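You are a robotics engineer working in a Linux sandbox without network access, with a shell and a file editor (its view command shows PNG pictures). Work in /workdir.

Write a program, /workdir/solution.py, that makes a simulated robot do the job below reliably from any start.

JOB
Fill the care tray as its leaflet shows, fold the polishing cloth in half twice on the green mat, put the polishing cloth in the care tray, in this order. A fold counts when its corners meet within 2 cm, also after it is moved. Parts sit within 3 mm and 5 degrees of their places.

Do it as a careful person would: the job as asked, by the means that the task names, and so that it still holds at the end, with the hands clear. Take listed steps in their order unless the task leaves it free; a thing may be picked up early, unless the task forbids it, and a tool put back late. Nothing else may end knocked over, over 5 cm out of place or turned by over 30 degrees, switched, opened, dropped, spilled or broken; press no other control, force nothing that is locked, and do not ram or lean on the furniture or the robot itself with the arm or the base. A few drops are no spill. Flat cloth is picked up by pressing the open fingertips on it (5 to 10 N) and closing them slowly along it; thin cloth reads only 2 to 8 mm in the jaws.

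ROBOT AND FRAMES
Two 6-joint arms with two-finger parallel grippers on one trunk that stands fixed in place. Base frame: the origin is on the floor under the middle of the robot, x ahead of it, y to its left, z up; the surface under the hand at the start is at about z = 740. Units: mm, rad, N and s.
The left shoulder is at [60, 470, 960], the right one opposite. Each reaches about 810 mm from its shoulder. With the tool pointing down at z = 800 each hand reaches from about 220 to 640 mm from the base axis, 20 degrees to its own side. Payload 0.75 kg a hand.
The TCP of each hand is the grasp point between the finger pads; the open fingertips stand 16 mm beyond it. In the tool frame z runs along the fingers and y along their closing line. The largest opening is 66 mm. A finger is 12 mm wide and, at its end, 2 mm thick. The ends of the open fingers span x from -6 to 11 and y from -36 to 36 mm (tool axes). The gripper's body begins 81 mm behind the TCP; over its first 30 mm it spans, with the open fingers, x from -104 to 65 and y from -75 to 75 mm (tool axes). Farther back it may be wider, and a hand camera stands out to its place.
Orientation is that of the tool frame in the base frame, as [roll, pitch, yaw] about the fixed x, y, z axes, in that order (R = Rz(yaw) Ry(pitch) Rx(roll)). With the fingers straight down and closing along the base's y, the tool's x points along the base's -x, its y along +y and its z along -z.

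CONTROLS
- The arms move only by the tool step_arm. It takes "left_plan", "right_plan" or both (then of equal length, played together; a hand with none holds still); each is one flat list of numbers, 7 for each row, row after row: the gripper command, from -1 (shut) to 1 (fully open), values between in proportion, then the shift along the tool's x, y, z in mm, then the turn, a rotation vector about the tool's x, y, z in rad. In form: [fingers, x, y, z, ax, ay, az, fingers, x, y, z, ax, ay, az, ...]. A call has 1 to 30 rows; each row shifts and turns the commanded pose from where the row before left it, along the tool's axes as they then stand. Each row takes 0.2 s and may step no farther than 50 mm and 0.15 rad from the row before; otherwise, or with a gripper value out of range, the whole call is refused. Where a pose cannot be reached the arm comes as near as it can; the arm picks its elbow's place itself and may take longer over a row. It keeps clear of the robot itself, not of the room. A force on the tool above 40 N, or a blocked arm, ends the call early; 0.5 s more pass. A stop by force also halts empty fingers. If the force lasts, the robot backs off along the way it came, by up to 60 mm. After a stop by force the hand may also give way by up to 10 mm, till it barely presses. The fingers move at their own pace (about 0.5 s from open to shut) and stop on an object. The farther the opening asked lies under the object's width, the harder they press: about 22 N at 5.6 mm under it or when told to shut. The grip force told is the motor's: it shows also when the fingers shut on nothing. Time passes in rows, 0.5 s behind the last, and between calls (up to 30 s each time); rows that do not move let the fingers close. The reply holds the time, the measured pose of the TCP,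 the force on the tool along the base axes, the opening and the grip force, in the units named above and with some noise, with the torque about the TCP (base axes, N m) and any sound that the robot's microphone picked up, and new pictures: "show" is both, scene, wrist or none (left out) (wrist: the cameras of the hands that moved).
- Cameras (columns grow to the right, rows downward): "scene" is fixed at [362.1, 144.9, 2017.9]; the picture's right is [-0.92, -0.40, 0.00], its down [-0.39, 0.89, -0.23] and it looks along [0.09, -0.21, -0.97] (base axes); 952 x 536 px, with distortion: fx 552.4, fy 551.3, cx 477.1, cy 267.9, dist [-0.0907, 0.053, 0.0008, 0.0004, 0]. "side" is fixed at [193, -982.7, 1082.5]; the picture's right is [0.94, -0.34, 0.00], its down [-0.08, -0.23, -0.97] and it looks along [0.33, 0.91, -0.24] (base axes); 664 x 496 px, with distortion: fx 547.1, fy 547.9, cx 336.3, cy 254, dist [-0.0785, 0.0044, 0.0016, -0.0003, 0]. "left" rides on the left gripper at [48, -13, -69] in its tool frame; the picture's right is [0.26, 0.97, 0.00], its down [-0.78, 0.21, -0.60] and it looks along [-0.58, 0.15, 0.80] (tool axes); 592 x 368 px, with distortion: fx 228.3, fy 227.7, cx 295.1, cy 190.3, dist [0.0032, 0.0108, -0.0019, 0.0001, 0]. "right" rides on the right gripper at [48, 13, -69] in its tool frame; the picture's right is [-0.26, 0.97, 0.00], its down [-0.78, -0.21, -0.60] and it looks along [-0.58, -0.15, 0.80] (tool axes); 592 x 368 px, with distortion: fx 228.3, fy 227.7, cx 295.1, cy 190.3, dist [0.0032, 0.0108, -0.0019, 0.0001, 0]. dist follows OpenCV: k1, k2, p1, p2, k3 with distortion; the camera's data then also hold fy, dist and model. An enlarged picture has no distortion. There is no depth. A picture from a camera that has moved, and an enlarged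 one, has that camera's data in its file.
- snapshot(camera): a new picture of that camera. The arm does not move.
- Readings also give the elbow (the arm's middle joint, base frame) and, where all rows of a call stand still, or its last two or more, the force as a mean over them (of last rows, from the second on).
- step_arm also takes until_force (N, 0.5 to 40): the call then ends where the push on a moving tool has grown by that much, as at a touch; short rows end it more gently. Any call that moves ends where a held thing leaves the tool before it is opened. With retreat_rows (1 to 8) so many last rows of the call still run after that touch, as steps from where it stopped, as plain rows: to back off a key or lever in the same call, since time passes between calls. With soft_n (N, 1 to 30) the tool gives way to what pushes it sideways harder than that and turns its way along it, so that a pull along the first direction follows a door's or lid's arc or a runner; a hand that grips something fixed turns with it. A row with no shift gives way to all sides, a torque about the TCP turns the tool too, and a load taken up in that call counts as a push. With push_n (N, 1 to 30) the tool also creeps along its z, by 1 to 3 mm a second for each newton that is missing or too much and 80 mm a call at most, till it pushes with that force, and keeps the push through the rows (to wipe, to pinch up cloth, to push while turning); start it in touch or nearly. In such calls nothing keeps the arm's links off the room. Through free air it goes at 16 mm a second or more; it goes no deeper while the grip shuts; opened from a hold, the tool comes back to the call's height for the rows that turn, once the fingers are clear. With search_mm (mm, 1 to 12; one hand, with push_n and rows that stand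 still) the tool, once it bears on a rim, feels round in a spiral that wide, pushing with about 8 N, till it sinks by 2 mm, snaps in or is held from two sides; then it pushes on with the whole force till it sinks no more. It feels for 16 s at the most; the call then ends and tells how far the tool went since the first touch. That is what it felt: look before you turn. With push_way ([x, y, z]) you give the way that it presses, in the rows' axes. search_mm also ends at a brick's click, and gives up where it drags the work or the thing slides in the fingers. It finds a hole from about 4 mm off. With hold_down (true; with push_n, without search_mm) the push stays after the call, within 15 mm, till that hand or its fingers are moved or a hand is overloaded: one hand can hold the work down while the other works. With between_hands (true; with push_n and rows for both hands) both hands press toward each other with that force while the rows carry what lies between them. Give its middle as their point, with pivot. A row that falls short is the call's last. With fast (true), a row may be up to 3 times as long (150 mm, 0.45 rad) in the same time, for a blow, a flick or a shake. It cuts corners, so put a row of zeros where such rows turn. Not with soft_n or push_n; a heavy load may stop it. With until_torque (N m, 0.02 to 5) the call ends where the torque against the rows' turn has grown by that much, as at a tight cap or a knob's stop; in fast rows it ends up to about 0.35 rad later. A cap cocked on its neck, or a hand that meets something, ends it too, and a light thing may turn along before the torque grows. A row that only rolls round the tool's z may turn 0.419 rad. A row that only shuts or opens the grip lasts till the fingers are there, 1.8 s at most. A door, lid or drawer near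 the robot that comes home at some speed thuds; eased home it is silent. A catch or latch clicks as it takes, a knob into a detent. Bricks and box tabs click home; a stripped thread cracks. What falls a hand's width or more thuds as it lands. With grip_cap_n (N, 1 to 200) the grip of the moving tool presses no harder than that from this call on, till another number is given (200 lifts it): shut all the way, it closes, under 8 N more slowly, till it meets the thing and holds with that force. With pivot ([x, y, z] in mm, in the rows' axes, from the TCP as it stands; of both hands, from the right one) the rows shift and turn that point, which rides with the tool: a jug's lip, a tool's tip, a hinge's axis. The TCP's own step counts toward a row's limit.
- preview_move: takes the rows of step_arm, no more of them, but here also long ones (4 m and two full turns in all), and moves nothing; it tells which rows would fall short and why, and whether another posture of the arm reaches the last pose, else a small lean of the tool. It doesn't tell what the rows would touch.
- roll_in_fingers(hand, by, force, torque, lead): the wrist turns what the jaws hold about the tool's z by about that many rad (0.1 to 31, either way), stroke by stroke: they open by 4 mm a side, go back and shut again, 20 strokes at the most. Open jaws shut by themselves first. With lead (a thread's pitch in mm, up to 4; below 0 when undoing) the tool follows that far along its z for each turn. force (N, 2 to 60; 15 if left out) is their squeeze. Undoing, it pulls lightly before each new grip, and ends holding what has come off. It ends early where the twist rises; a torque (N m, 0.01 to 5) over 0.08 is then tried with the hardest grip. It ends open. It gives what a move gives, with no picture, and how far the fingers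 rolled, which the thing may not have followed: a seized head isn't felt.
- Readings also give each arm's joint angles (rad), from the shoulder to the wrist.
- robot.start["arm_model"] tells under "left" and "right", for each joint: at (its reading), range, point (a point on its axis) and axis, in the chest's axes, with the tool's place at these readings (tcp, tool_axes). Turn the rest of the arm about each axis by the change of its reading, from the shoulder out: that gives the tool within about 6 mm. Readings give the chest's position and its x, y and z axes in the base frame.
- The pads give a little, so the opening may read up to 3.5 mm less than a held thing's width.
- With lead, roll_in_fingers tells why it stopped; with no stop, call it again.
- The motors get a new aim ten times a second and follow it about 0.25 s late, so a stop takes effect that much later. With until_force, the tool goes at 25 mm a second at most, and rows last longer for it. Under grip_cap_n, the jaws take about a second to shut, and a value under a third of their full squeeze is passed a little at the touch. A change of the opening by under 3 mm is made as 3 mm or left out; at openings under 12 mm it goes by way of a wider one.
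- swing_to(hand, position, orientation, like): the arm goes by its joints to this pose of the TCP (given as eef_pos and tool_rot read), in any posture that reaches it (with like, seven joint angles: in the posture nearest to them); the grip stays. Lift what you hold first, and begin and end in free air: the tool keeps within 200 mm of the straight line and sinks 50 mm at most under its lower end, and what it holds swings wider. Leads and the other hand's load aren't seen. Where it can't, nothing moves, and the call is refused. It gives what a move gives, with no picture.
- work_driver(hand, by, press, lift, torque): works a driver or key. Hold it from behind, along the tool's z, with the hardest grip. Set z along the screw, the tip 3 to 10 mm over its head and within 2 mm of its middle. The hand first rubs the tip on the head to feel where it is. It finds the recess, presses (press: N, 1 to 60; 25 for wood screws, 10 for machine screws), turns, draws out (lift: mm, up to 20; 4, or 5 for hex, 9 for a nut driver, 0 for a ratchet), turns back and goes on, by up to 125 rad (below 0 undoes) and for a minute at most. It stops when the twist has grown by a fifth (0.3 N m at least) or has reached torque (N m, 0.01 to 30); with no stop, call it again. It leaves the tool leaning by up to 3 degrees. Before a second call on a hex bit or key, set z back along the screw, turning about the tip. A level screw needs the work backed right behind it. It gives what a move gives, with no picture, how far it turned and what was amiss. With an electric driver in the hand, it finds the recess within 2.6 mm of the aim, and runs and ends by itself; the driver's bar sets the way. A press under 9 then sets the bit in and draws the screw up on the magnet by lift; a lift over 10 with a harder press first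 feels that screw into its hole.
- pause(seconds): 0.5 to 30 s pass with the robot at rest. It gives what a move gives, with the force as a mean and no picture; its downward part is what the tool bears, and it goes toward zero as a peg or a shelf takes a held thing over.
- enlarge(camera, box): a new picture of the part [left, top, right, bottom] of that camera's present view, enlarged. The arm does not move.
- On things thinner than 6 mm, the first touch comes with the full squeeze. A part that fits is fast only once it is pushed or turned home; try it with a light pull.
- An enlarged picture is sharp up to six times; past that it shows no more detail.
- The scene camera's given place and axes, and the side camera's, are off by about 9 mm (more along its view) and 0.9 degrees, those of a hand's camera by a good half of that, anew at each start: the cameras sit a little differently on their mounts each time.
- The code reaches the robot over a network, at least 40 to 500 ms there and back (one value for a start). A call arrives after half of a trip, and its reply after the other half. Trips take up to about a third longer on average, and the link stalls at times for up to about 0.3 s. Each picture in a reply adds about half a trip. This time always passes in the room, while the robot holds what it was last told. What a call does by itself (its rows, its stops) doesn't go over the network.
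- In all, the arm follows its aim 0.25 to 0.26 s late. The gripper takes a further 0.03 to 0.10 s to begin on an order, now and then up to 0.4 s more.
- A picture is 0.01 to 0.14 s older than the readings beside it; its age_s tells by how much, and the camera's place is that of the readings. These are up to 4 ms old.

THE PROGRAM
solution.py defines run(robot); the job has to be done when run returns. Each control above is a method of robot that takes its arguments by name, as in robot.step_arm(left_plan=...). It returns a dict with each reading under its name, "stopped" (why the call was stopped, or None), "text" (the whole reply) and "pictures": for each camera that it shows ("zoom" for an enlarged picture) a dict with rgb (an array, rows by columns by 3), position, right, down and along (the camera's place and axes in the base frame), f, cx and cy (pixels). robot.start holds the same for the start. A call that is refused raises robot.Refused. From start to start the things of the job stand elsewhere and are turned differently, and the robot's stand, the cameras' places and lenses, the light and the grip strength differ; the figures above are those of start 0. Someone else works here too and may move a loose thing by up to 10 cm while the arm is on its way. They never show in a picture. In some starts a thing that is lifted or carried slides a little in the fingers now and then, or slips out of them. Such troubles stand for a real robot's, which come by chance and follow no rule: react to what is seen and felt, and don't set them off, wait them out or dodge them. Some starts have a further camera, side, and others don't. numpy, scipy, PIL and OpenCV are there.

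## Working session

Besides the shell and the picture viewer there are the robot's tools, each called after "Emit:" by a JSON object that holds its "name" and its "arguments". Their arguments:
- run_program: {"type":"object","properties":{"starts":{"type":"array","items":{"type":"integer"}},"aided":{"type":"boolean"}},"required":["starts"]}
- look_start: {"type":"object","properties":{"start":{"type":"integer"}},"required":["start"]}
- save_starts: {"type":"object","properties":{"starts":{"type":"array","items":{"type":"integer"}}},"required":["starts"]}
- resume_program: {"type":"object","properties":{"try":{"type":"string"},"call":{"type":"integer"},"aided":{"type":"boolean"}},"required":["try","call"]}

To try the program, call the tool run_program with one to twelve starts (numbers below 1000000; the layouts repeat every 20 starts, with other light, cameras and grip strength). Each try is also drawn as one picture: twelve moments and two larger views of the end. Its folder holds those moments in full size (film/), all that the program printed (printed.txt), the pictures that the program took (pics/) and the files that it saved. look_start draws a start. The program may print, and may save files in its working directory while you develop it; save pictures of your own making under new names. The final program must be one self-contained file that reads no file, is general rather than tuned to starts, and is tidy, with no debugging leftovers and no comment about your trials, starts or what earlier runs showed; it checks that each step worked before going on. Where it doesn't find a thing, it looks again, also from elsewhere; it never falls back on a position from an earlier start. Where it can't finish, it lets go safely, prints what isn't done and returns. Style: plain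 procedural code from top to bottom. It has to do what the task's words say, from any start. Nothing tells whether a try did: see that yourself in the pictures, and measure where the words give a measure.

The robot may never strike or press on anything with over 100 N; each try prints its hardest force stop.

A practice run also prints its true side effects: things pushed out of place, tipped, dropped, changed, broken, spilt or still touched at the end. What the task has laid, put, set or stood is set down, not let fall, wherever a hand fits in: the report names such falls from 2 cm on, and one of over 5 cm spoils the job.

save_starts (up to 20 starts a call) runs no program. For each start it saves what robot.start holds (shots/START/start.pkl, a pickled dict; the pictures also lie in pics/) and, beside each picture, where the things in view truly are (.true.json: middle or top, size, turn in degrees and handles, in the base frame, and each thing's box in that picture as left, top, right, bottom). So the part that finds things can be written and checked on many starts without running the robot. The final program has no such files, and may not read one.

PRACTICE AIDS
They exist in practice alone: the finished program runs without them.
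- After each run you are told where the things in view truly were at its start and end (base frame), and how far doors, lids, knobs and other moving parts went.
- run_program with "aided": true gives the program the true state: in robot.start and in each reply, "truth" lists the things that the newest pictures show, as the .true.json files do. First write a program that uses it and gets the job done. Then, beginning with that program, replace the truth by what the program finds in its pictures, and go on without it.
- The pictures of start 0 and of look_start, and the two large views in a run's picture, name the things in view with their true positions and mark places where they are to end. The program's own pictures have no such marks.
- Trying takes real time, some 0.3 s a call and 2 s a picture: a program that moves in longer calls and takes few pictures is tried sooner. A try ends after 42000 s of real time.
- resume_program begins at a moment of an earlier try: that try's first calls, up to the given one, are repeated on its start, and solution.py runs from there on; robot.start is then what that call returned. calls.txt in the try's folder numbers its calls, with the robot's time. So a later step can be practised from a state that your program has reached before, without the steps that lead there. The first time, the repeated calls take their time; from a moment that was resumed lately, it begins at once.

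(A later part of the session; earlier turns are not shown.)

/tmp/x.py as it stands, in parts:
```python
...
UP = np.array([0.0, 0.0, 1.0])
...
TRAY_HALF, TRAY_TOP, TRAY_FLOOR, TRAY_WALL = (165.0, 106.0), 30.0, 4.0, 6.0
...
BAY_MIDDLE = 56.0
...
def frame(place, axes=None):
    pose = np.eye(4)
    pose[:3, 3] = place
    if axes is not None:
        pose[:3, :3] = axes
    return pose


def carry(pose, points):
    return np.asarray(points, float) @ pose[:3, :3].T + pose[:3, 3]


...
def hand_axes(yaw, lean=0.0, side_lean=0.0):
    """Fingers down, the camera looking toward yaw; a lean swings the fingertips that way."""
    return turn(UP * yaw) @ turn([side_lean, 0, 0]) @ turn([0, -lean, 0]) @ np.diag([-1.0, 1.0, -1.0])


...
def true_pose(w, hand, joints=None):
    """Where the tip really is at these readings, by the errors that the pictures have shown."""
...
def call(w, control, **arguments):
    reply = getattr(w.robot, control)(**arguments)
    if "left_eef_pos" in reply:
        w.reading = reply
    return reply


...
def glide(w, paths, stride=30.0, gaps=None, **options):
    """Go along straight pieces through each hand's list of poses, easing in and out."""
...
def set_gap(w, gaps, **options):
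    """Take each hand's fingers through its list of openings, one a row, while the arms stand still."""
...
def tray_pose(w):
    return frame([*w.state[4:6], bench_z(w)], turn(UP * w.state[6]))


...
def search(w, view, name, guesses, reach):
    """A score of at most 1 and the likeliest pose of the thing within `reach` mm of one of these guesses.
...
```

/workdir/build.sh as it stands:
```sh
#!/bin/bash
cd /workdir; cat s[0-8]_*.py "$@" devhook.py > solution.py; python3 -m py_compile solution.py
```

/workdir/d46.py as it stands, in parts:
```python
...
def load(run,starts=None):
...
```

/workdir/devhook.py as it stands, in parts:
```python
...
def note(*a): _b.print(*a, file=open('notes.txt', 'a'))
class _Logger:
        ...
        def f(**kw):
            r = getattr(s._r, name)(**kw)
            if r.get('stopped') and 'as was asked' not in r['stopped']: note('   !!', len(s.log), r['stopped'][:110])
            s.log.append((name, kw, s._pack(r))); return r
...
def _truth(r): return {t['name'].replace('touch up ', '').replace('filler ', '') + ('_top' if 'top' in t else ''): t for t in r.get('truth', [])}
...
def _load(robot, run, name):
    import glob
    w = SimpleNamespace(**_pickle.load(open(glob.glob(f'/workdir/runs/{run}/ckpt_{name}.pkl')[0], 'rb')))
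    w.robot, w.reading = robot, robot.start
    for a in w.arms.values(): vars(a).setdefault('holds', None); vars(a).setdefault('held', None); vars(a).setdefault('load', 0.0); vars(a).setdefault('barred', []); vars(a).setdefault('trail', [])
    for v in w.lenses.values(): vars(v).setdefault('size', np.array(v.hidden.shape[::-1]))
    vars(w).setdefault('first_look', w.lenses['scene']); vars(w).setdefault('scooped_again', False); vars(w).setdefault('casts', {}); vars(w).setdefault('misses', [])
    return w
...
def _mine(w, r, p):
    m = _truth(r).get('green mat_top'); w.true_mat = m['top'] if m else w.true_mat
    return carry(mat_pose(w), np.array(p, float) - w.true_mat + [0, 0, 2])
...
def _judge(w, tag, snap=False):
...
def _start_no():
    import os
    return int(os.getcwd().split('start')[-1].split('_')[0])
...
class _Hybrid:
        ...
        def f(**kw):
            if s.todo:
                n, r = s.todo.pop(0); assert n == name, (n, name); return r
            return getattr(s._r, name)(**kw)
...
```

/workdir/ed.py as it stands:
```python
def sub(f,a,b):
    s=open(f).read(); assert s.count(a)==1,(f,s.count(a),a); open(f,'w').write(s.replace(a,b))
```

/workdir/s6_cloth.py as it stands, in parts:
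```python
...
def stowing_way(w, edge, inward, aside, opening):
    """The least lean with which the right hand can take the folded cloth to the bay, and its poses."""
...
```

View /workdir/v/a.png

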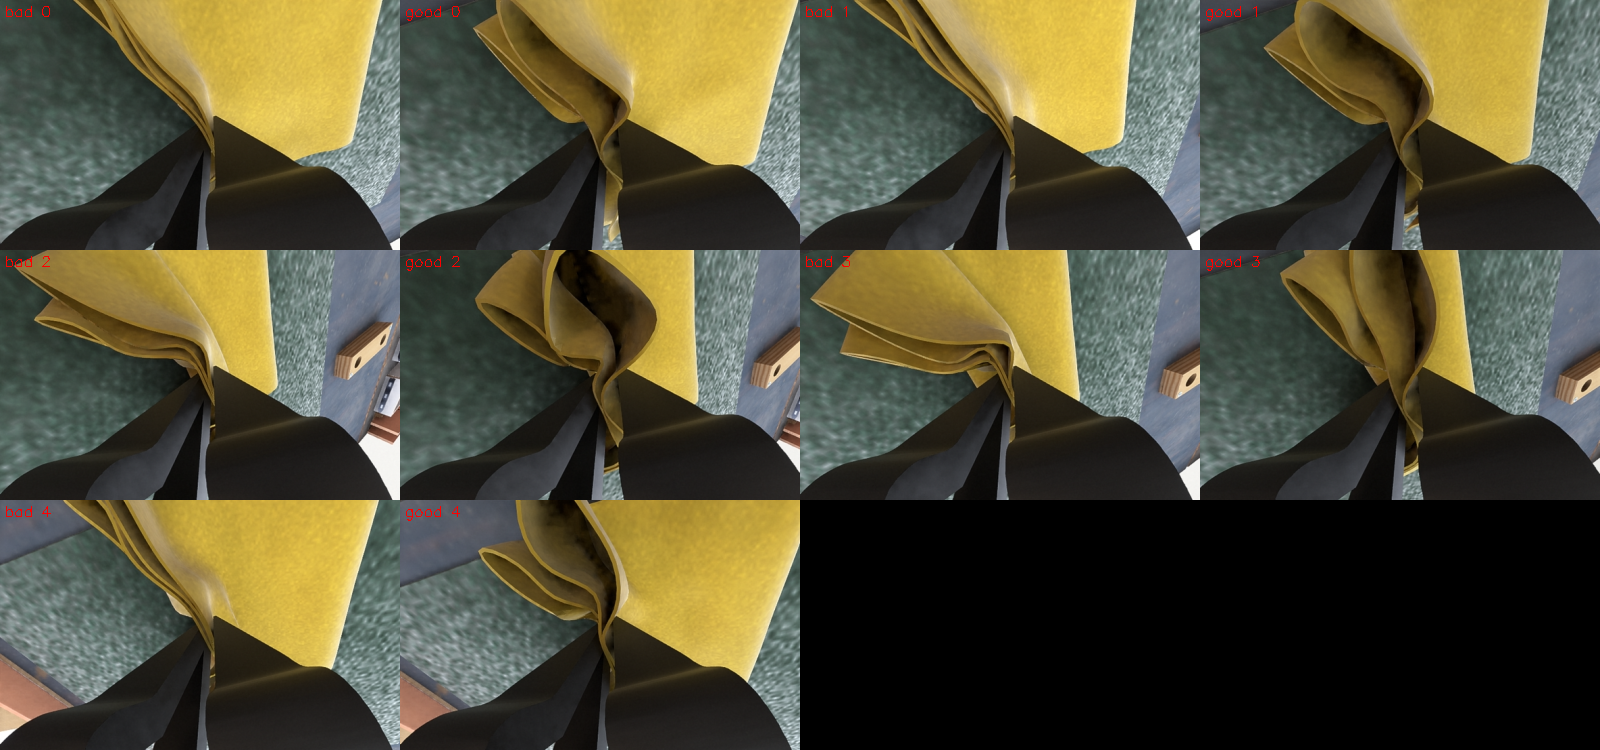

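```bash
cd /workdir && cat > d106.py <<'EOF'
import glob,re,sys,pickle,numpy as np
rows=[]
for d in sorted(sum([glob.glob(f'runs/{r}_start*') for r in sys.argv[1:]],[])):
    try: t=open(d+'/notes.txt').read()
    except: continue
    for n,b in enumerate(t.split('carry: lean')[1:]):
        num=lambda tag:[float(x) for x in re.findall(r'-?\d+\.?\d*',re.search(tag+r'(.*)',b)[1])]
        try: f,j,s=num('felt'),num('jog'),num('swept'); sh=num('shut')
        except: continue
        sw=b[b.index('jog'):b.index('swept')].split('\n')[1:]
        seq=' '.join('STOP' if '!!' in l else re.sub(r'.*step (\d+) \[ *\S+ +(\S+) *\].*',r'\2',l) for l in sw if 'step' in l or '!!' in l)
        l=num('lifted')[0] if 'lifted' in b else -1
        bay=num('BAY')[0] if 'BAY' in b else -1
        print(f"{d[5:8]}_{d[-3:]} th {j[0]:.1f} jog {j[1]:5.1f} {j[2]:5.1f} z{j[3]:4.1f} | {seq:45s} | {s[1]:5.1f} dz {s[2]-j[3]:4.1f} sh {sh[0]} {sh[1]:.0f} l {l} bay {bay:.0f}")
EOF
python3 d106.py 116 117 118 119 120 121 122 123
```

```text
116_512 th 2.0 jog  -0.0  38.1 z 0.7 |                                               |  39.7 dz  0.2 sh 4.0 30 l 4.0 bay 8
116_513 th 2.7 jog   0.3  38.6 z 1.1 | STOP                                          |  35.7 dz  4.4 sh 4.5 31 l 4.5 bay 10
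116_514 th 3.0 jog  -1.1  37.6 z 1.2 | STOP                                          |  40.0 dz  2.0 sh 3.5 28 l 3.5 bay 11
116_515 th 2.2 jog  -0.1  38.0 z 1.0 |                                               |  37.2 dz  0.2 sh 7.0 21 l 7.0 bay 9
116_516 th 2.8 jog  -2.0  36.7 z 0.8 | STOP                                          |  34.1 dz  3.8 sh 3.7 15 l 3.7 bay 16
116_517 th 3.1 jog  -0.7  37.4 z 0.7 | STOP                                          |  37.6 dz  3.2 sh 4.2 21 l 4.2 bay 9
116_518 th 3.2 jog   0.3  38.9 z 0.2 | STOP                                          |  39.4 dz  0.9 sh 3.9 20 l 3.9 bay 14
116_519 th 2.1 jog  -0.5  37.3 z 1.0 | STOP                                          |  34.5 dz  3.1 sh 8.4 31 l 8.4 bay 11
116_520 th 3.2 jog   6.2  44.1 z 0.8 | STOP                                          |  30.5 dz  1.3 sh 10.7 24 l -1 bay -1
116_520 th 3.1 jog   2.3  40.4 z 1.1 | STOP                                          |  27.6 dz  0.4 sh 3.5 18 l 3.5 bay 190
116_521 th 2.6 jog   0.1  37.7 z 2.6 |                                               |  37.3 dz  0.2 sh 5.9 33 l 5.9 bay 14
116_523 th 2.9 jog   1.6  40.3 z 1.8 | STOP                                          |  36.5 dz  0.3 sh 4.0 33 l 4.0 bay 8
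116_527 th 2.9 jog  -2.3  35.4 z 1.5 |                                               |  37.5 dz  0.2 sh 3.9 33 l 3.9 bay 14
117_509 th 2.5 jog   0.1  39.1 z 1.5 | -41.3 -40.4 -40.7 -40. -40.1 STOP -42.1 STOP -39.1 |  41.0 dz  0.3 sh 3.8 22 l 3.8 bay 15
118_520 th 3.4 jog   1.9  39.8 z 0.7 | -187.9 STOP -186.9 -189.6 -189.4 -192.2       |  29.3 dz  0.6 sh 10.2 24 l -1 bay -1
118_520 th 3.6 jog   2.3  40.0 z 0.9 | -241.7 STOP -240.1 -242.6 -247. -242.5        |  32.1 dz  0.8 sh 6.1 15 l 5.1 bay 239
119_520 th 3.2 jog  -0.0  38.5 z 0.7 | STOP -180.8 -181.8 -184.8 STOP -182.2 -183.8 -187.5 STOP -188.2 |  29.1 dz  0.6 sh 3.2 24 l -1 bay -1
119_520 th 2.7 jog   4.1  42.2 z 1.1 | -231. -230.6 -232.8 -236.7                    |  30.9 dz  0.3 sh 3.4 24 l 3.4 bay 21
120_520 th 3.2 jog   2.4  40.1 z 0.7 | -0.8 STOP 1.6 -0.7 -1.9 -1.5                  |  33.4 dz  0.6 sh 3.5 24 l 3.5 bay 20
121_540 th 3.0 jog   1.6  39.4 z 0.6 | -0.1 0.8 -0.6 STOP 0.1 -1.6 STOP -0.2 -0.9    |  36.4 dz  0.4 sh 4.1 24 l 3.8 bay 19
121_541 th 3.7 jog  -1.6  36.6 z 2.1 | 0.3 -0.2 1.5 -0.1 -0. STOP -2.9 -2.4          |  34.1 dz  0.6 sh 4.0 12 l 3.3 bay 201
121_542 th 2.6 jog   3.4  41.2 z 1.5 | -0.2 0.8 2. -1.8 -1.8                         |  36.9 dz  0.1 sh 3.9 34 l 3.9 bay 12
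121_544 th 2.5 jog   0.6  38.7 z 1.8 | -1.1 -0.9 0.6 -0.2 0.5 1.4 -1.4               |  38.0 dz  0.0 sh 7.5 14 l 7.3 bay 10
121_545 th 3.1 jog  -1.9  36.3 z 0.4 | 0.2 0.4 1. 0.7 -0.7 -0.1 -1.2 -2.8            |  36.9 dz  0.6 sh 8.2 34 l 8.2 bay 9
121_547 th 2.9 jog  -1.3  37.5 z 1.1 | 0.6 -0.4 0.4 -0.3 0.3 -1.7 STOP -2.4          |  33.7 dz  0.4 sh 3.7 25 l 3.7 bay 31
121_548 th 2.7 jog  -0.1  37.2 z 0.6 | 0.1 -0.2 0.3 -0.2 STOP -4.6 -0.7 STOP -3.     |  28.7 dz  4.3 sh 3.6 30 l 3.4 bay 20
121_550 th 2.2 jog   4.3  41.5 z 1.6 | -0.8 -0.1 1.6 STOP -2.8                       |  36.1 dz  3.3 sh 3.7 18 l 3.7 bay 12
121_553 th 2.8 jog  -0.9  37.8 z 0.7 | 0.2 0.8 0.1 -0.1 0.6 -0.9 -3.3                |  35.3 dz  0.5 sh 3.6 33 l 3.4 bay 11
121_556 th 2.6 jog   0.8  38.8 z 1.2 | 1.1 -0. 0. 0.3 0.2 -0.7 -3.                   |  36.2 dz  0.1 sh 3.6 33 l 3.6 bay 9
121_558 th 2.7 jog  -1.0  37.6 z 0.7 | 1.9 -0.3 0.3 1.8 1. -0.4 -4.3                 |  37.9 dz  0.1 sh 7.3 17 l 7.0 bay 10
121_560 th 3.1 jog   4.3  41.6 z 1.1 | -1.3 0.7 0.5 0.5                              |  38.6 dz  0.6 sh 4.8 33 l 4.8 bay 14
122_580 th 3.2 jog   1.7  40.0 z 0.6 | 0.4 -0.6 -0.4 -0.8 -3.6                       |  32.9 dz  0.6 sh 3.7 27 l 3.7 bay 11
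122_581 th 2.9 jog  -2.7  36.6 z 2.2 | -0. 0. STOP 0.2 1.2 -0.2 -2.3 STOP 0.3        |  36.7 dz  0.6 sh 4.0 22 l 3.7 bay 9
122_582 th 2.9 jog   2.3  40.5 z 1.5 | -0.3 0.2 0.1 -0.4 -3.2                        |  34.0 dz  0.6 sh 3.5 33 l 3.5 bay 9
122_583 th 3.2 jog   2.1  40.1 z 0.8 | STOP -0.8 0.6 0.1 1.6 -0.8                    |  37.4 dz  0.4 sh 3.7 33 l 3.7 bay 12
122_585 th 2.6 jog   4.2  41.8 z 0.8 | 0.4 STOP 0.9 0.8 -2.2                         |  36.5 dz  0.5 sh 4.7 15 l 4.0 bay 9
122_587 th 2.8 jog   0.8  38.9 z 1.4 | STOP -0.5 -0.7 0.1 1.8 -0.1 -0.7 -3.6         |  33.6 dz  0.3 sh 4.0 33 l 3.8 bay 8
122_588 th 2.2 jog  -4.1  34.2 z 1.2 | -0.3 0.1 -0.3 0.3 -0.3 0.2 -0.1 -1.5 -3.1     |  35.5 dz  0.0 sh 7.3 16 l 7.2 bay 9
122_590 th 2.7 jog  -2.0  37.1 z 0.1 | -0.3 0.6 1.8 0. -0.5 STOP -1.8 -3.9           |  33.6 dz  0.3 sh 7.4 14 l 7.2 bay 12
122_593 th 2.4 jog  -4.7  33.3 z 0.6 | -0.4 -0.6 0.6 -0.4 STOP -0. -1.2 -0.2 -0.4 -2.5 |  35.3 dz  0.3 sh 6.1 33 l 5.8 bay 11
122_595 th 2.3 jog   1.8  39.8 z 0.4 | -0.1 STOP 0.5 0.1 -0.5 -0.7 -3.1              |  32.9 dz  0.0 sh 3.9 33 l 3.9 bay 48
122_596 th 2.7 jog  -1.7  36.4 z 1.7 | -0.3 0.4 0.3 -0.2 1.5 -1.1 -0.5 STOP -3.5     |  36.0 dz  3.0 sh 3.7 33 l 3.7 bay 9
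122_600 th 2.7 jog   2.4  40.1 z 1.3 | 0.1 0.8 2.5 0.3 0.4                           |  41.5 dz  0.4 sh 4.4 24 l 4.2 bay 13
123_595 th 2.3 jog   0.2  38.1 z 0.1 | -0.8 0.7 1.3 0.1 -0.5 2.4 -3.8                |  37.3 dz  0.5 sh 4.2 21 l 3.9 bay 12
```

```bash
cd /workdir && cat > d107.py <<'EOF'
import glob,re,sys,pickle,numpy as np
for d in sorted(sum([glob.glob(f'runs/{r}_start*') for r in sys.argv[1:]],[])):
    try: L=pickle.load(open(d+'/log.pkl','rb')); t=open(d+'/notes.txt').read()
    except: continue
    z=None; out=''
    for k in range(len(L)-14,len(L)):
        n,kw,r=L[k]
        if 'right_eef_pos' in r: p=np.array(r['right_eef_pos']); gap=r['right_finger_gap']
        c=[x for x in r.get('truth',[]) if x['name']=='polishing cloth']
        if n=='enlarge' and c and c[0]['own_corners'][2][2]>820:
            C=np.array(c[0]['own_corners']); out=f"gap {gap} NR-FR {(C[1]-C[2]).astype(int)} NL-FR {(C[0]-C[2]).astype(int)} FR-hand {(C[2]-p).astype(int)}"
    b=re.findall(r'BAY worst (\d+)',t)
    print(d[5:8],d[-3:],out,b)
EOF
python3 d107.py 116 121 122 123
```

```text
116 512 gap 3.8 NR-FR [-23  15 -33] NL-FR [28 34 27] FR-hand [ 21 -37 -21] ['8']
116 513 gap 4.5 NR-FR [-20  12 -29] NL-FR [19  8 14] FR-hand [ 25 -34 -18] ['10']
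116 514 gap 3.5 NR-FR [ -9   2 -22] NL-FR [15 28 11] FR-hand [ 33 -33   1] ['11']
116 515 gap 6.8 NR-FR [ -9  -3 -13] NL-FR [ 4 19 19] FR-hand [ 49 -32 -12] ['9']
116 516 gap 3.7 NR-FR [-23   6 -27] NL-FR [25 17 26] FR-hand [ 28 -46 -29] ['16']
116 517 gap 4.2 NR-FR [-12   2 -16] NL-FR [31 13  9] FR-hand [ 19 -42 -19] ['9']
116 518 gap 3.6 NR-FR [-4 15 -4] NL-FR [17 23 21] FR-hand [ 40 -30 -12] ['14']
116 519 gap 8.4 NR-FR [-8 -2 -7] NL-FR [ 0 30 24] FR-hand [ 57 -16  -8] ['11']
116 520 gap 3.5 NR-FR [  60  -13 -151] NL-FR [44 11 26] FR-hand [  9 -38 -26] ['190']
116 521 gap 5.9 NR-FR [-7 -5 -9] NL-FR [ 5 12  9] FR-hand [ 53 -22  -9] ['14']
116 523 gap 3.8 NR-FR [-13   5 -24] NL-FR [22 16 13] FR-hand [ 25 -46 -16] ['8']
116 527 gap 3.9 NR-FR [-9  6  7] NL-FR [14 10  9] FR-hand [ 35 -38  -2] ['14']
121 540 gap 3.8 NR-FR [ -9  -8 -18] NL-FR [18 -9  1] FR-hand [ 32 -27  -9] ['19']
121 541 gap 3.0 NR-FR [  45   11 -139] NL-FR [25 14 25] FR-hand [ 22 -39 -36] ['201']
121 542 gap 3.9 NR-FR [-38  -9 -27] NL-FR [ 8 12  3] FR-hand [ 42 -34  -9] ['12']
121 544 gap 7.3 NR-FR [-5 -5 -9] NL-FR [ 0 11 13] FR-hand [ 60 -25  -9] ['10']
121 545 gap 8.0 NR-FR [-16 -15 -32] NL-FR [ 8 24 12] FR-hand [ 54 -18   5] ['9']
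121 547 gap 3.7 NR-FR [-18   4  -5] NL-FR [50 15 15] FR-hand [ 16 -47 -27] ['31']
121 548 gap 3.6 NR-FR [-42 -34 -19] NL-FR [ 4 18 21] FR-hand [ 58  -9 -15] ['20']
121 550 gap 3.7 NR-FR [-16 -25 -29] NL-FR [13 11 11] FR-hand [ 42 -10   6] ['12']
121 553 gap 3.6 NR-FR [-11   7 -19] NL-FR [10 28 21] FR-hand [ 42 -27  -9] ['11']
121 556 gap 3.6 NR-FR [-22   2 -21] NL-FR [17 15 10] FR-hand [ 33 -39 -12] ['9']
121 558 gap 6.8 NR-FR [-10  -7 -23] NL-FR [ 5 15 12] FR-hand [ 52 -19  -6] ['10']
121 560 gap 4.8 NR-FR [-21   1 -15] NL-FR [7 7 4] FR-hand [ 44 -32  -4] ['14']
122 580 gap 3.7 NR-FR [-23   6 -26] NL-FR [19  4 13] FR-hand [ 27 -40 -16] ['11']
122 581 gap 3.7 NR-FR [  1   2 -14] NL-FR [19 14 11] FR-hand [ 28 -31 -12] ['9']
122 582 gap 3.5 NR-FR [-32   3 -27] NL-FR [23 27 10] FR-hand [ 35 -39 -11] ['9']
122 583 gap 3.7 NR-FR [-5  1 -1] NL-FR [20 10  6] FR-hand [ 27 -46 -10] ['12']
122 585 gap 4.0 NR-FR [  7  -3 -19] NL-FR [24  9  9] FR-hand [ 17 -39 -10] ['9']
122 587 gap 4.0 NR-FR [-22   6 -23] NL-FR [19 13  9] FR-hand [ 25 -41  -9] ['8']
122 588 gap 7.0 NR-FR [-8 -8 -9] NL-FR [ 2 26 21] FR-hand [ 58 -14  -9] ['9']
122 590 gap 7.1 NR-FR [-8 -5 -9] NL-FR [-3 28 21] FR-hand [ 56 -27  -6] ['12']
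122 593 gap 5.8 NR-FR [ -6  -4 -10] NL-FR [ 1 32 21] FR-hand [ 59 -18  -8] ['11']
122 595 gap 3.9 NR-FR [-26  28 -39] NL-FR [28 22 15] FR-hand [ 17 -38 -14] ['48']
122 596 gap 3.7 NR-FR [-21  -7 -13] NL-FR [14 14  7] FR-hand [ 39 -31  -3] ['9']
122 600 gap 4.2 NR-FR [-9 -1 -7] NL-FR [22 11  5] FR-hand [ 28 -42  -4] ['13']
123 595 gap 3.9 NR-FR [-9 -1 -5] NL-FR [14  9  2] FR-hand [ 32 -40  -4] ['12']
```

```bash
cd /workdir; n=0; for d in runs/{07[6-9],08?,09?,1??}_start*; do l=$(grep -h "BAY worst" $d/notes.txt 2>/dev/null | tail -1); [ -z "$l" ] && continue; n=$((n+1)); w=$(echo $l | cut -d' ' -f3); [ $w -gt 18 ] && echo "${d#runs/} $l | $(grep -h 'FOLD2' $d/notes.txt | tail -1 | sed -E 's/.*worst ([0-9]+).*/mat \1/')"; done; echo total $n
```

```text
076_start121 BAY worst 28 from FR: NR [-5, -3, -2] NL [2, -12, 5] FL [1, -28, 1] top 761.0 | mat 27
076_start125 BAY worst 29 from FR: NR [-1, 7, -2] NL [-23, 8, 16] FL [-4, 0, 4] top 767.0 | mat 46
076_start127 BAY worst 22 from FR: NR [-15, -16, 0] NL [-9, -9, 7] FL [-11, -17, 2] top 768.0 | mat 22
079_start126 BAY worst 32 from FR: NR [2, 3, -1] NL [-10, -21, 2] FL [-11, -26, 0] top 766.0 | mat 30
082_start161 BAY worst 182 from FR: NR [-3, 14, -1] NL [43, 175, 25] FL [-2, 7, 6] top 785.0 | mat 161
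082_start170 BAY worst 30 from FR: NR [-6, 20, 1] NL [-7, 16, 25] FL [-1, 1, 21] top 770.0 | mat 24
082_start171 BAY worst 28 from FR: NR [-27, -1, 0] NL [-4, -1, 7] FL [-6, -19, 5] top 771.0 | mat 27
082_start179 BAY worst 36 from FR: NR [-6, 18, 0] NL [-1, -8, 5] FL [2, -17, 1] top 767.0 | mat 19
083_start170 BAY worst 19 from FR: NR [-5, 0, -1] NL [-9, 15, 8] FL [-4, 1, 8] top 769.0 | 
084_start179 BAY worst 19 from FR: NR [-3, 0, -2] NL [1, -9, 5] FL [1, -18, 1] top 765.0 | 
085_start182 BAY worst 21 from FR: NR [3, 6, -2] NL [8, 19, 5] FL [5, 2, 6] top 765.0 | mat 17
085_start183 BAY worst 20 from FR: NR [2, 5, -2] NL [8, 7, 6] FL [1, -12, 3] top 764.0 | mat 19
085_start184 BAY worst 21 from FR: NR [4, 10, -2] NL [-15, 5, 6] FL [3, 1, 5] top 770.0 | mat 31
085_start186 BAY worst 24 from FR: NR [-8, -2, -1] NL [-4, 20, 7] FL [-4, 2, 7] top 763.0 | mat 26
085_start189 BAY worst 25 from FR: NR [0, -1, -2] NL [8, 21, 6] FL [1, -1, 4] top 765.0 | mat 21
085_start191 BAY worst 24 from FR: NR [-4, -3, -2] NL [12, 2, 3] FL [-3, -17, 1] top 765.0 | mat 24
089_start164 BAY worst 173 from FR: NR [29, 159, 9] NL [6, 0, 14] FL [0, -11, 3] top 803.0 | mat 22
089_start190 BAY worst 265 from FR: NR [19, 18, 0] NL [140, -218, 2] FL [66, -215, 2] top 776.0 | mat 8
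090_start202 BAY worst 21 from FR: NR [-9, 1, -1] NL [8, 11, 7] FL [4, 3, 5] top 767.0 | mat 9
090_start207 BAY worst 37 from FR: NR [4, 8, -2] NL [2, -25, 0] FL [4, -29, -1] top 761.0 | mat 29
090_start209 BAY worst 20 from FR: NR [-7, 0, 0] NL [-6, -7, 3] FL [-17, -10, 0] top 784.0 | mat 22
090_start211 BAY worst 19 from FR: NR [-7, 1, -2] NL [4, -4, 13] FL [1, -6, 14] top 766.0 | mat 20
090_start213 BAY worst 273 from FR: NR [1, 3, 1] NL [73, -259, 5] FL [71, -261, 3] top 775.0 | mat 32
091_start207 BAY worst 22 from FR: NR [-12, -5, -2] NL [1, -7, 7] FL [-6, -19, 9] top 765.0 | mat 24
096_start406 BAY worst 20 from FR: NR [2, 8, -2] NL [0, 8, 10] FL [-4, -9, 1] top 763.0 | mat 20
096_start410 BAY worst 22 from FR: NR [-11, 0, -4] NL [5, 11, 7] FL [-1, 0, 5] top 770.0 | mat 16
097_start407 BAY worst 20 from FR: NR [1, 3, -1] NL [0, 19, 6] FL [-2, 15, 4] top 763.0 | mat 17
098_start413 BAY worst 27 from FR: NR [-12, -1, 0] NL [10, 13, 8] FL [3, 0, 7] top 770.0 | mat 21
098_start414 BAY worst 25 from FR: NR [-8, 1, -2] NL [14, 9, 6] FL [2, -9, 2] top 763.0 | mat 17
099_start414 BAY worst 21 from FR: NR [0, 1, -2] NL [0, -2, 3] FL [-9, -18, 1] top 764.0 | mat 21
109_start507 BAY worst 22 from FR: NR [-7, -1, -2] NL [-1, -4, 6] FL [-11, -19, 0] top 767.0 | mat 25
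116_start520 BAY worst 190 from FR: NR [18, 187, 29] NL [19, 22, 5] FL [15, 13, 3] top 797.0 | mat 15
118_start520 BAY worst 239 from FR: NR [-119, 203, 30] NL [20, 15, 3] FL [8, 2, 3] top 791.0 | 
119_start520 BAY worst 21 from FR: NR [13, 16, 0] NL [12, 8, 8] FL [12, 6, 6] top 771.0 | 
120_start520 BAY worst 20 from FR: NR [0, 13, 0] NL [15, 11, 6] FL [12, 8, 5] top 764.0 | 
121_start540 BAY worst 19 from FR: NR [6, 5, -1] NL [18, 3, 4] FL [16, -3, 2] top 759.0 | mat 9
121_start541 BAY worst 201 from FR: NR [23, 185, 23] NL [12, -7, 7] FL [18, -15, 0] top 789.0 | mat 26
121_start547 BAY worst 31 from FR: NR [-4, -5, -2] NL [11, 0, 13] FL [-8, -20, -2] top 765.0 | mat 30
121_start548 BAY worst 20 from FR: NR [0, 2, -2] NL [0, -8, 6] FL [-5, -17, 2] top 764.0 | mat 21
122_start595 BAY worst 48 from FR: NR [-43, 22, 0] NL [-2, 6, 11] FL [-3, 2, 7] top 767.0 | mat 16
total 134
```

```bash
cd /workdir && cat > q32.py <<'EOF'


def run(robot):
    n = _start_no(); w = _load(robot, f'122_start{n}', 'step12'); w.robot.start.setdefault('truth', [])
    hand = 'right'; arm = w.arms[hand]; arm.load, arm.gap = w.reading['right_finger_gap'], 0.0
    inward = w.leftward; edge = w.lower_edge + w.overhang * inward; far = np.cross(inward, UP)
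    here = true_pose(w, hand); arm.trail = [here]
    V = eval(open('/workdir/variant.txt').read())
    def peek(tag):
        r = call(w, 'snapshot', camera=hand); c = _truth(r).get('polishing cloth')
        loc = lambda p: (carry(np.linalg.inv(tray_pose(w)), p) - [BAY_MIDDLE, 0, TRAY_FLOOR]).round().astype(int).tolist()
        if c: note(tag, 'tip', loc(true_pose(w, hand)[:3, 3]), 'NL NR FR FL', loc(_mine(w, r, c['own_corners'])))
    lean, poses = stowing_way(w, edge, inward, 1, 52)
    glide(w, {hand: poses[1:4]}, 15)
    way = [tray_pose(w) @ frame((BAY_MIDDLE + 1, y, TRAY_FLOOR + z), hand_axes(0, lean, np.radians(t))) for y, z, t in V['steps']]
    glide(w, {hand: way[:1]}, 15); peek('over')
    glide(w, {hand: way[1:-2]}, 10); peek('-3')
    glide(w, {hand: way[-2:-1]}, 10); peek('-2')
    glide(w, {hand: way[-1:]}, 10); peek('-1')
    set_gap(w, {hand: np.linspace(32 / 2.7, 32, 4)}); peek('open')
    glide(w, {hand: [true_pose(w, hand) @ frame(UP * -60)]}, 12); peek('away')
    _judge(w, 'BAY')
EOF
echo "dict(steps=[(55, 160, 15), (58, 112, 17), (26, 80, 20), (-12, 56, 22), (-46, 38, 22)])" > variant.txt; ./build.sh q32.py
```

```text
(no output)
```

Emit:
{"name": "resume_program", "arguments": {"try": "122_start595", "call": 347, "aided": true}}

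```text
start 595: the program ran to its end; ended at 703 s after 13 calls; force stops 0; side effects: none; picture: runs/125_start595/film.png
truly, at the start (base frame, mm): polish tin middle [390.0, 294.0, 758.0], turned 108.0 degrees; oil bottle middle [647.0, 421.0, 784.0], turned -108.0 degrees; wax brush middle [400.0, 411.0, 781.0], turned 1.0 degrees; beech touch up pen middle [550.0, 270.0, 792.0], turned -90.0 degrees; white touch up pen middle [550.0, 350.0, 792.0], turned -90.0 degrees; beech filler stick middle [559.0, 443.0, 770.0], turned -35.0 degrees; white filler stick middle [465.0, 431.0, 770.0], turned -3.0 degrees; polishing cloth middle [518.0, 74.0, 744.0], its own corners [[364.0, 198.0, 743.0], [387.0, -79.0, 743.0], [671.0, -41.0, 743.0], [651.0, 214.0, 743.0]], 94% lying open; green mat top [520.0, 35.0, 742.0], turned -90.0 degrees; care tray top [576.0, -270.0, 744.0], turned -90.0 degrees; care tray middle [520.0, -270.0, 755.0], turned -90.0 degrees
truly, at the end (base frame, mm): polish tin middle [397.0, -204.0, 764.0], turned 82.0 degrees; oil bottle middle [446.0, -250.0, 790.0], turned 155.0 degrees; wax brush middle [382.0, -266.0, 787.0], turned -104.0 degrees; beech touch up pen middle [450.0, -304.0, 794.0], turned -137.0 degrees; white touch up pen middle [450.0, -349.0, 794.0], turned -120.0 degrees; beech filler stick middle [395.0, -306.0, 776.0], turned -90.0 degrees; white filler stick middle [395.0, -350.0, 776.0], turned -88.0 degrees; polishing cloth middle [577.0, -284.0, 748.0], its own corners [[639.0, -348.0, 750.0], [642.0, -355.0, 745.0], [642.0, -357.0, 747.0], [639.0, -352.0, 748.0]], 26% lying open; green mat top [520.0, 35.0, 742.0], turned -90.0 degrees; care tray top [576.0, -270.0, 744.0], turned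 -90.0 degrees; care tray middle [520.0, -270.0, 755.0], turned -90.0 degrees; riser side middle [555.0, -580.0, 780.0], turned 90.0 degrees; riser divider middle [485.0, -580.0, 780.0], turned 90.0 degrees; riser side middle [415.0, -580.0, 780.0], turned 90.0 degrees; riser back middle [715.0, -660.0, 780.0], turned -90.0 degrees; care kit leaflet middle [876.0, -69.0, 873.0], turned -97.0 degrees
cpu 0.5
```

```bash
cd /workdir && cat runs/$(ls runs | tail -1)/notes.txt
```

```text
over tip [2, 57, 163] NL NR FR FL [[55, 37, 179], [1, 39, 124], [28, 12, 163], [50, 33, 179]]
-3 tip [2, 27, 80] NL NR FR FL [[57, 6, 94], [1, 11, 40], [27, -19, 77], [54, 5, 95]]
-2 tip [1, -13, 56] NL NR FR FL [[56, -33, 69], [6, -30, 13], [44, -52, 56], [53, -35, 70]]
-1 tip [3, -46, 39] NL NR FR FL [[58, -65, 55], [14, -62, 1], [50, -80, 43], [56, -67, 56]]
open tip [1, -46, 37] NL NR FR FL [[60, -67, 36], [53, -84, 8], [61, -81, 29], [59, -72, 36]]
away tip [-1, -68, 90] NL NR FR FL [[65, -78, 6], [68, -85, 1], [68, -87, 3], [65, -82, 4]]
BAY worst 10 from FR: NR [0, 2, -2] NL [-3, 9, 3] FL [-3, 5, 1] top 759.0
   hull in bay [[-71.0, 58.0], [-67.0, -86.0], [68.0, -87.0], [74.0, 55.0]]
```

```bash
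cd /workdir && cat > /tmp/e.py <<'EOF'
from ed import sub
sub('s6_cloth.py',"(26, 80, 20), (-12, 56, 22), (-46, 38, 22)]","(26, 82, 20), (-12, 62, 22), (-44, 48, 22)]")
EOF
PYTHONPATH=. python3 /tmp/e.py
cat > d108.py <<'EOF'
import glob,re,sys,pickle,numpy as np
R=[]
for d in sorted(sum([glob.glob(f'runs/{r}_start*') for r in sys.argv[1:]],[])):
    try: t=open(d+'/notes.txt').read().split('carry: lean')[0]
    except: continue
    for n,b in enumerate(t.split('fold 2:')[1:]):
        num=lambda tag:[float(x) for x in re.findall(r'-?\d+\.?\d*',re.search(tag+r'(.*)',b)[1])]
        try: f,j,s=num('felt'),num('jog'),num('swept'); sh=num('shut')
        except: continue
        sw=b[b.index('jog'):b.index('swept')].split('\n')[1:]
        seq=' '.join('S' if '!!' in l else re.sub(r'.*step (\d+) \[ *\S+ +(\S+) *\].*',r'\2',l) for l in sw if 'step' in l or '!!' in l)
        l=num('lifted')[0] if 'lifted' in b else -1
        ld=re.findall(r'land \w+ \[(.*?)\]',b)[-1].split()
        R.append((j[2],f"{d[5:8]}_{d[-3:]}#{n} ld {float(ld[0]):4.1f} th {j[0]:.1f} felt {f[1]:.0f} jog {j[2]:4.1f} z{j[3]:4.1f} | {seq:36s}| {s[1]:4.1f} sh {sh[0]} {sh[1]:.0f} l {l}"))
for _,r in sorted(R): print(r)
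EOF
python3 d108.py 116 121 122
```

```text
121_547#0 ld  0.9 th 1.8 felt 37 jog 23.9 z 1.6 | -0.1 0. -0.6 0.5 -1.6 -1.9          | 33.1 sh 2.6 16 l 2.4
116_514#0 ld  2.5 th 1.4 felt 37 jog 31.7 z 1.4 | -151.3 -151.5 -151.3 -150.5 -152.8 S -154.1| 30.6 sh 5.0 28 l 4.9
116_518#0 ld  2.2 th 0.9 felt 37 jog 32.2 z 0.9 | -103. -102.9 -103. -102.8 -103.3 -106.1| 31.2 sh 5.4 20 l 5.4
122_595#0 ld -1.2 th 1.8 felt 39 jog 32.5 z 0.3 | -0.6 1. 1.1 0.6 -2.6 -3.7           | 28.3 sh 4.8 33 l 4.8
122_600#0 ld -1.2 th 1.4 felt 36 jog 32.6 z 4.9 | -0. -0.9 -0.8 3. -2.1 -2.5          | 28.6 sh 6.2 13 l 6.2
122_588#0 ld -3.2 th 2.0 felt 41 jog 33.2 z 0.4 | -1. -0.3 0.2 0.3 -0.3 -4.5          | 34.9 sh 4.9 32 l 4.9
116_527#0 ld -1.3 th 1.4 felt 40 jog 33.3 z 1.8 | -169.9 -169.8 -169.7 -167.8 S -169.1 -171.1| 33.0 sh 4.8 33 l 4.8
116_521#0 ld -0.7 th 1.6 felt 40 jog 33.5 z 0.3 | -44.4 -45.1 -44.9 -44.1 -44.3 -47.2 | 33.6 sh 4.6 33 l 4.6
122_593#0 ld -0.3 th 1.6 felt 40 jog 33.5 z 0.8 | -0.2 0.1 0.3 0.6 -0.6 -2.7          | 30.6 sh 4.8 33 l 4.8
121_553#0 ld -2.0 th 0.9 felt 39 jog 33.6 z 1.7 | 0.8 -0.7 -0.1 0.8 1.3 -4.6          | 31.0 sh 4.5 33 l 4.5
116_516#0 ld -0.5 th 1.1 felt 41 jog 34.2 z 1.2 | -96.1 -96.1 -95.9 -96.1 -95.5 -94.5 | 39.4 sh 4.8 24 l 4.8
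122_590#0 ld  0.2 th 2.0 felt 39 jog 34.3 z 1.3 | -1.7 1.4 -0.4 1.2 1.6 -2.7          | 38.5 sh 9.2 21 l -1
121_544#0 ld -1.7 th 1.4 felt 40 jog 34.4 z 0.8 | 0.4 -0.5 0. 2.1 1.5 -1.1            | 37.4 sh 5.1 33 l 4.8
121_556#0 ld -1.3 th 1.5 felt 40 jog 34.4 z 0.9 | -0.1 -0.2 -0.1 0.5 -0.8 -2.8        | 32.1 sh 4.5 33 l 4.5
122_590#2 ld  1.7 th 1.8 felt 40 jog 34.4 z 1.2 | -0. 0.3 0.6 3.6 0. -4.2             | 34.4 sh 9.4 21 l -1
116_512#0 ld -2.0 th 1.4 felt 38 jog 34.5 z 0.3 | -102.2 -102.6 -101.7 -101.6 -102. -101.9| 34.7 sh 4.5 30 l 4.5
122_583#0 ld -1.4 th 1.4 felt 39 jog 34.7 z 0.7 | 0.1 -0.3 0.1 2.8 1.5 -0.2           | 39.3 sh 4.9 33 l 4.9
121_541#1 ld -0.4 th 1.3 felt 40 jog 34.8 z 0.7 | -0.2 0. 0.3 -0.1 -1.2 5.1           | 41.5 sh 2.6 28 l 2.6
116_523#0 ld  0.8 th 1.6 felt 39 jog 35.0 z 0.5 | -158.9 -159.5 -159.1 -155.7 -158.2 -162.2| 32.3 sh 4.8 33 l 4.8
122_580#0 ld -0.1 th 1.2 felt 38 jog 35.4 z 4.5 | -0.6 0.3 0.1 1.1 -0.5 -1.9          | 33.6 sh 5.0 26 l 4.7
116_519#0 ld -0.9 th 1.5 felt 40 jog 35.5 z 0.6 | -107.6 -107.5 -107. -103.9 -104.1 -107.1| 35.8 sh 4.5 33 l 4.5
121_541#0 ld  0.6 th 1.3 felt 38 jog 35.5 z 0.6 | 0.2 -0.5 1.5 0.5 3.3 -4.5           | 36.1 sh 2.6 25 l 2.6
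121_558#0 ld -1.6 th 1.2 felt 40 jog 35.7 z 0.3 | 0.7 -0.2 0.4 -0.1 -0.6 -2.5         | 34.2 sh 6.0 17 l 4.9
122_582#0 ld  1.0 th 1.7 felt 38 jog 35.7 z 1.6 | -0.5 0.1 -0.5 0.3 -0.2 -3.7         | 30.6 sh 4.3 33 l 4.3
121_545#0 ld -2.7 th 1.1 felt 41 jog 35.9 z 1.1 | 0.2 -1. -0. -0.1 2.3 -2.4           | 36.3 sh 5.5 21 l 5.2
116_520#0 ld -2.1 th 0.9 felt 39 jog 36.0 z 5.0 | 3.7 2.9 2.8 3. 3. 1.                | 31.8 sh 5.3 24 l 5.1
121_548#0 ld -0.2 th 1.2 felt 38 jog 36.0 z 0.4 | -0.5 -1. -0.1 0.9 2.3 -0.9          | 36.4 sh 4.4 30 l 4.2
121_540#0 ld -0.9 th 1.1 felt 37 jog 36.2 z 4.3 | -1.1 -0.4 -0.2 0.2 -0.3 -1.8        | 32.2 sh 4.9 24 l 4.9
121_547#1 ld -1.4 th 1.6 felt 40 jog 36.7 z 1.9 | 0.3 -0.3 0.1 1. -0.2 -3.1           | 34.2 sh 6.6 14 l 3.7
122_587#0 ld  2.4 th 0.9 felt 38 jog 36.7 z 2.7 | -1.7 -1.3 -0.3 -0.2 -0.2 -0.7       | 33.4 sh 4.6 33 l 4.6
116_513#0 ld -2.3 th 1.9 felt 40 jog 37.0 z 1.2 | -104.7 -104.8 -105.3 -105.3 -106.5 -109.2| 32.2 sh 4.6 31 l 4.6
122_581#0 ld -1.5 th 1.7 felt 38 jog 37.0 z 0.9 | -0.6 -0.1 0. -0.2 -0.6 -3.9         | 31.5 sh 5.3 22 l 5.3
122_596#0 ld  0.7 th 1.8 felt 39 jog 37.4 z 0.8 | -0.3 0.7 -0.4 0.7 -2.5 -4.1         | 31.3 sh 5.2 23 l 5.2
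122_590#4 ld -0.4 th 1.3 felt 39 jog 37.6 z 1.3 | -0.3 0.5 -1.6 1.7 1.9 -1.9          | 37.2 sh 3.7 21 l 2.9
116_515#0 ld -1.5 th 0.7 felt 39 jog 37.9 z 1.9 | -167.6 -167.3 -168.3 -169.2 -168.4 -167.5| 36.9 sh 4.8 33 l 4.8
121_550#0 ld -0.3 th 2.0 felt 40 jog 37.9 z 1.4 | -1.1 0.6 0.9 1.9 -1.4 -0.7          | 37.8 sh 5.2 17 l 4.1
122_585#0 ld -2.8 th 1.1 felt 41 jog 38.2 z 1.1 | -0.5 0.3 -0. -0.3 0.7 -3.1          | 35.1 sh 6.5 12 l 6.5
122_590#1 ld  0.3 th 0.8 felt 39 jog 38.3 z 2.0 | -0.6 -0.3 -0.9 -0.3 0.9 -3.4        | 34.8 sh 2.8 15 l 2.6
121_560#0 ld -2.3 th 1.1 felt 39 jog 38.7 z 4.8 | -1.3 -0.7 1.3 0.6 0.3 0.3           | 38.1 sh 4.8 33 l 4.8
121_542#0 ld -0.6 th 1.3 felt 40 jog 39.2 z 0.9 | 0.1 -1.4 -0.1 0.9 0.3 0.9           | 39.2 sh 5.1 23 l 5.1
116_517#0 ld -0.9 th 1.3 felt 41 jog 40.7 z 0.7 | -97.6 -99. -99.2 -99.3 -99.3 -101.7 | 35.5 sh 6.7 11 l 6.7
122_590#3 ld -2.8 th 1.3 felt 41 jog 41.0 z 1.6 | -0.2 0. -1.3 0.5 2.6 -3.5           | 38.7 sh 9.2 21 l -1
```

```bash
cd /workdir && python3 final.py && cp solution.py cand_126.py && mkdir -p bak126 && cp s?_*.py bak126/ && grep -c "note(\|DEV\|_judge\|truth" solution.py; grep -n "note(\|DEV\|_judge\|truth\|_close\|_where\|_hang" solution.py
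```

```text
unused top: []
2113 lines; longest 120
0
```

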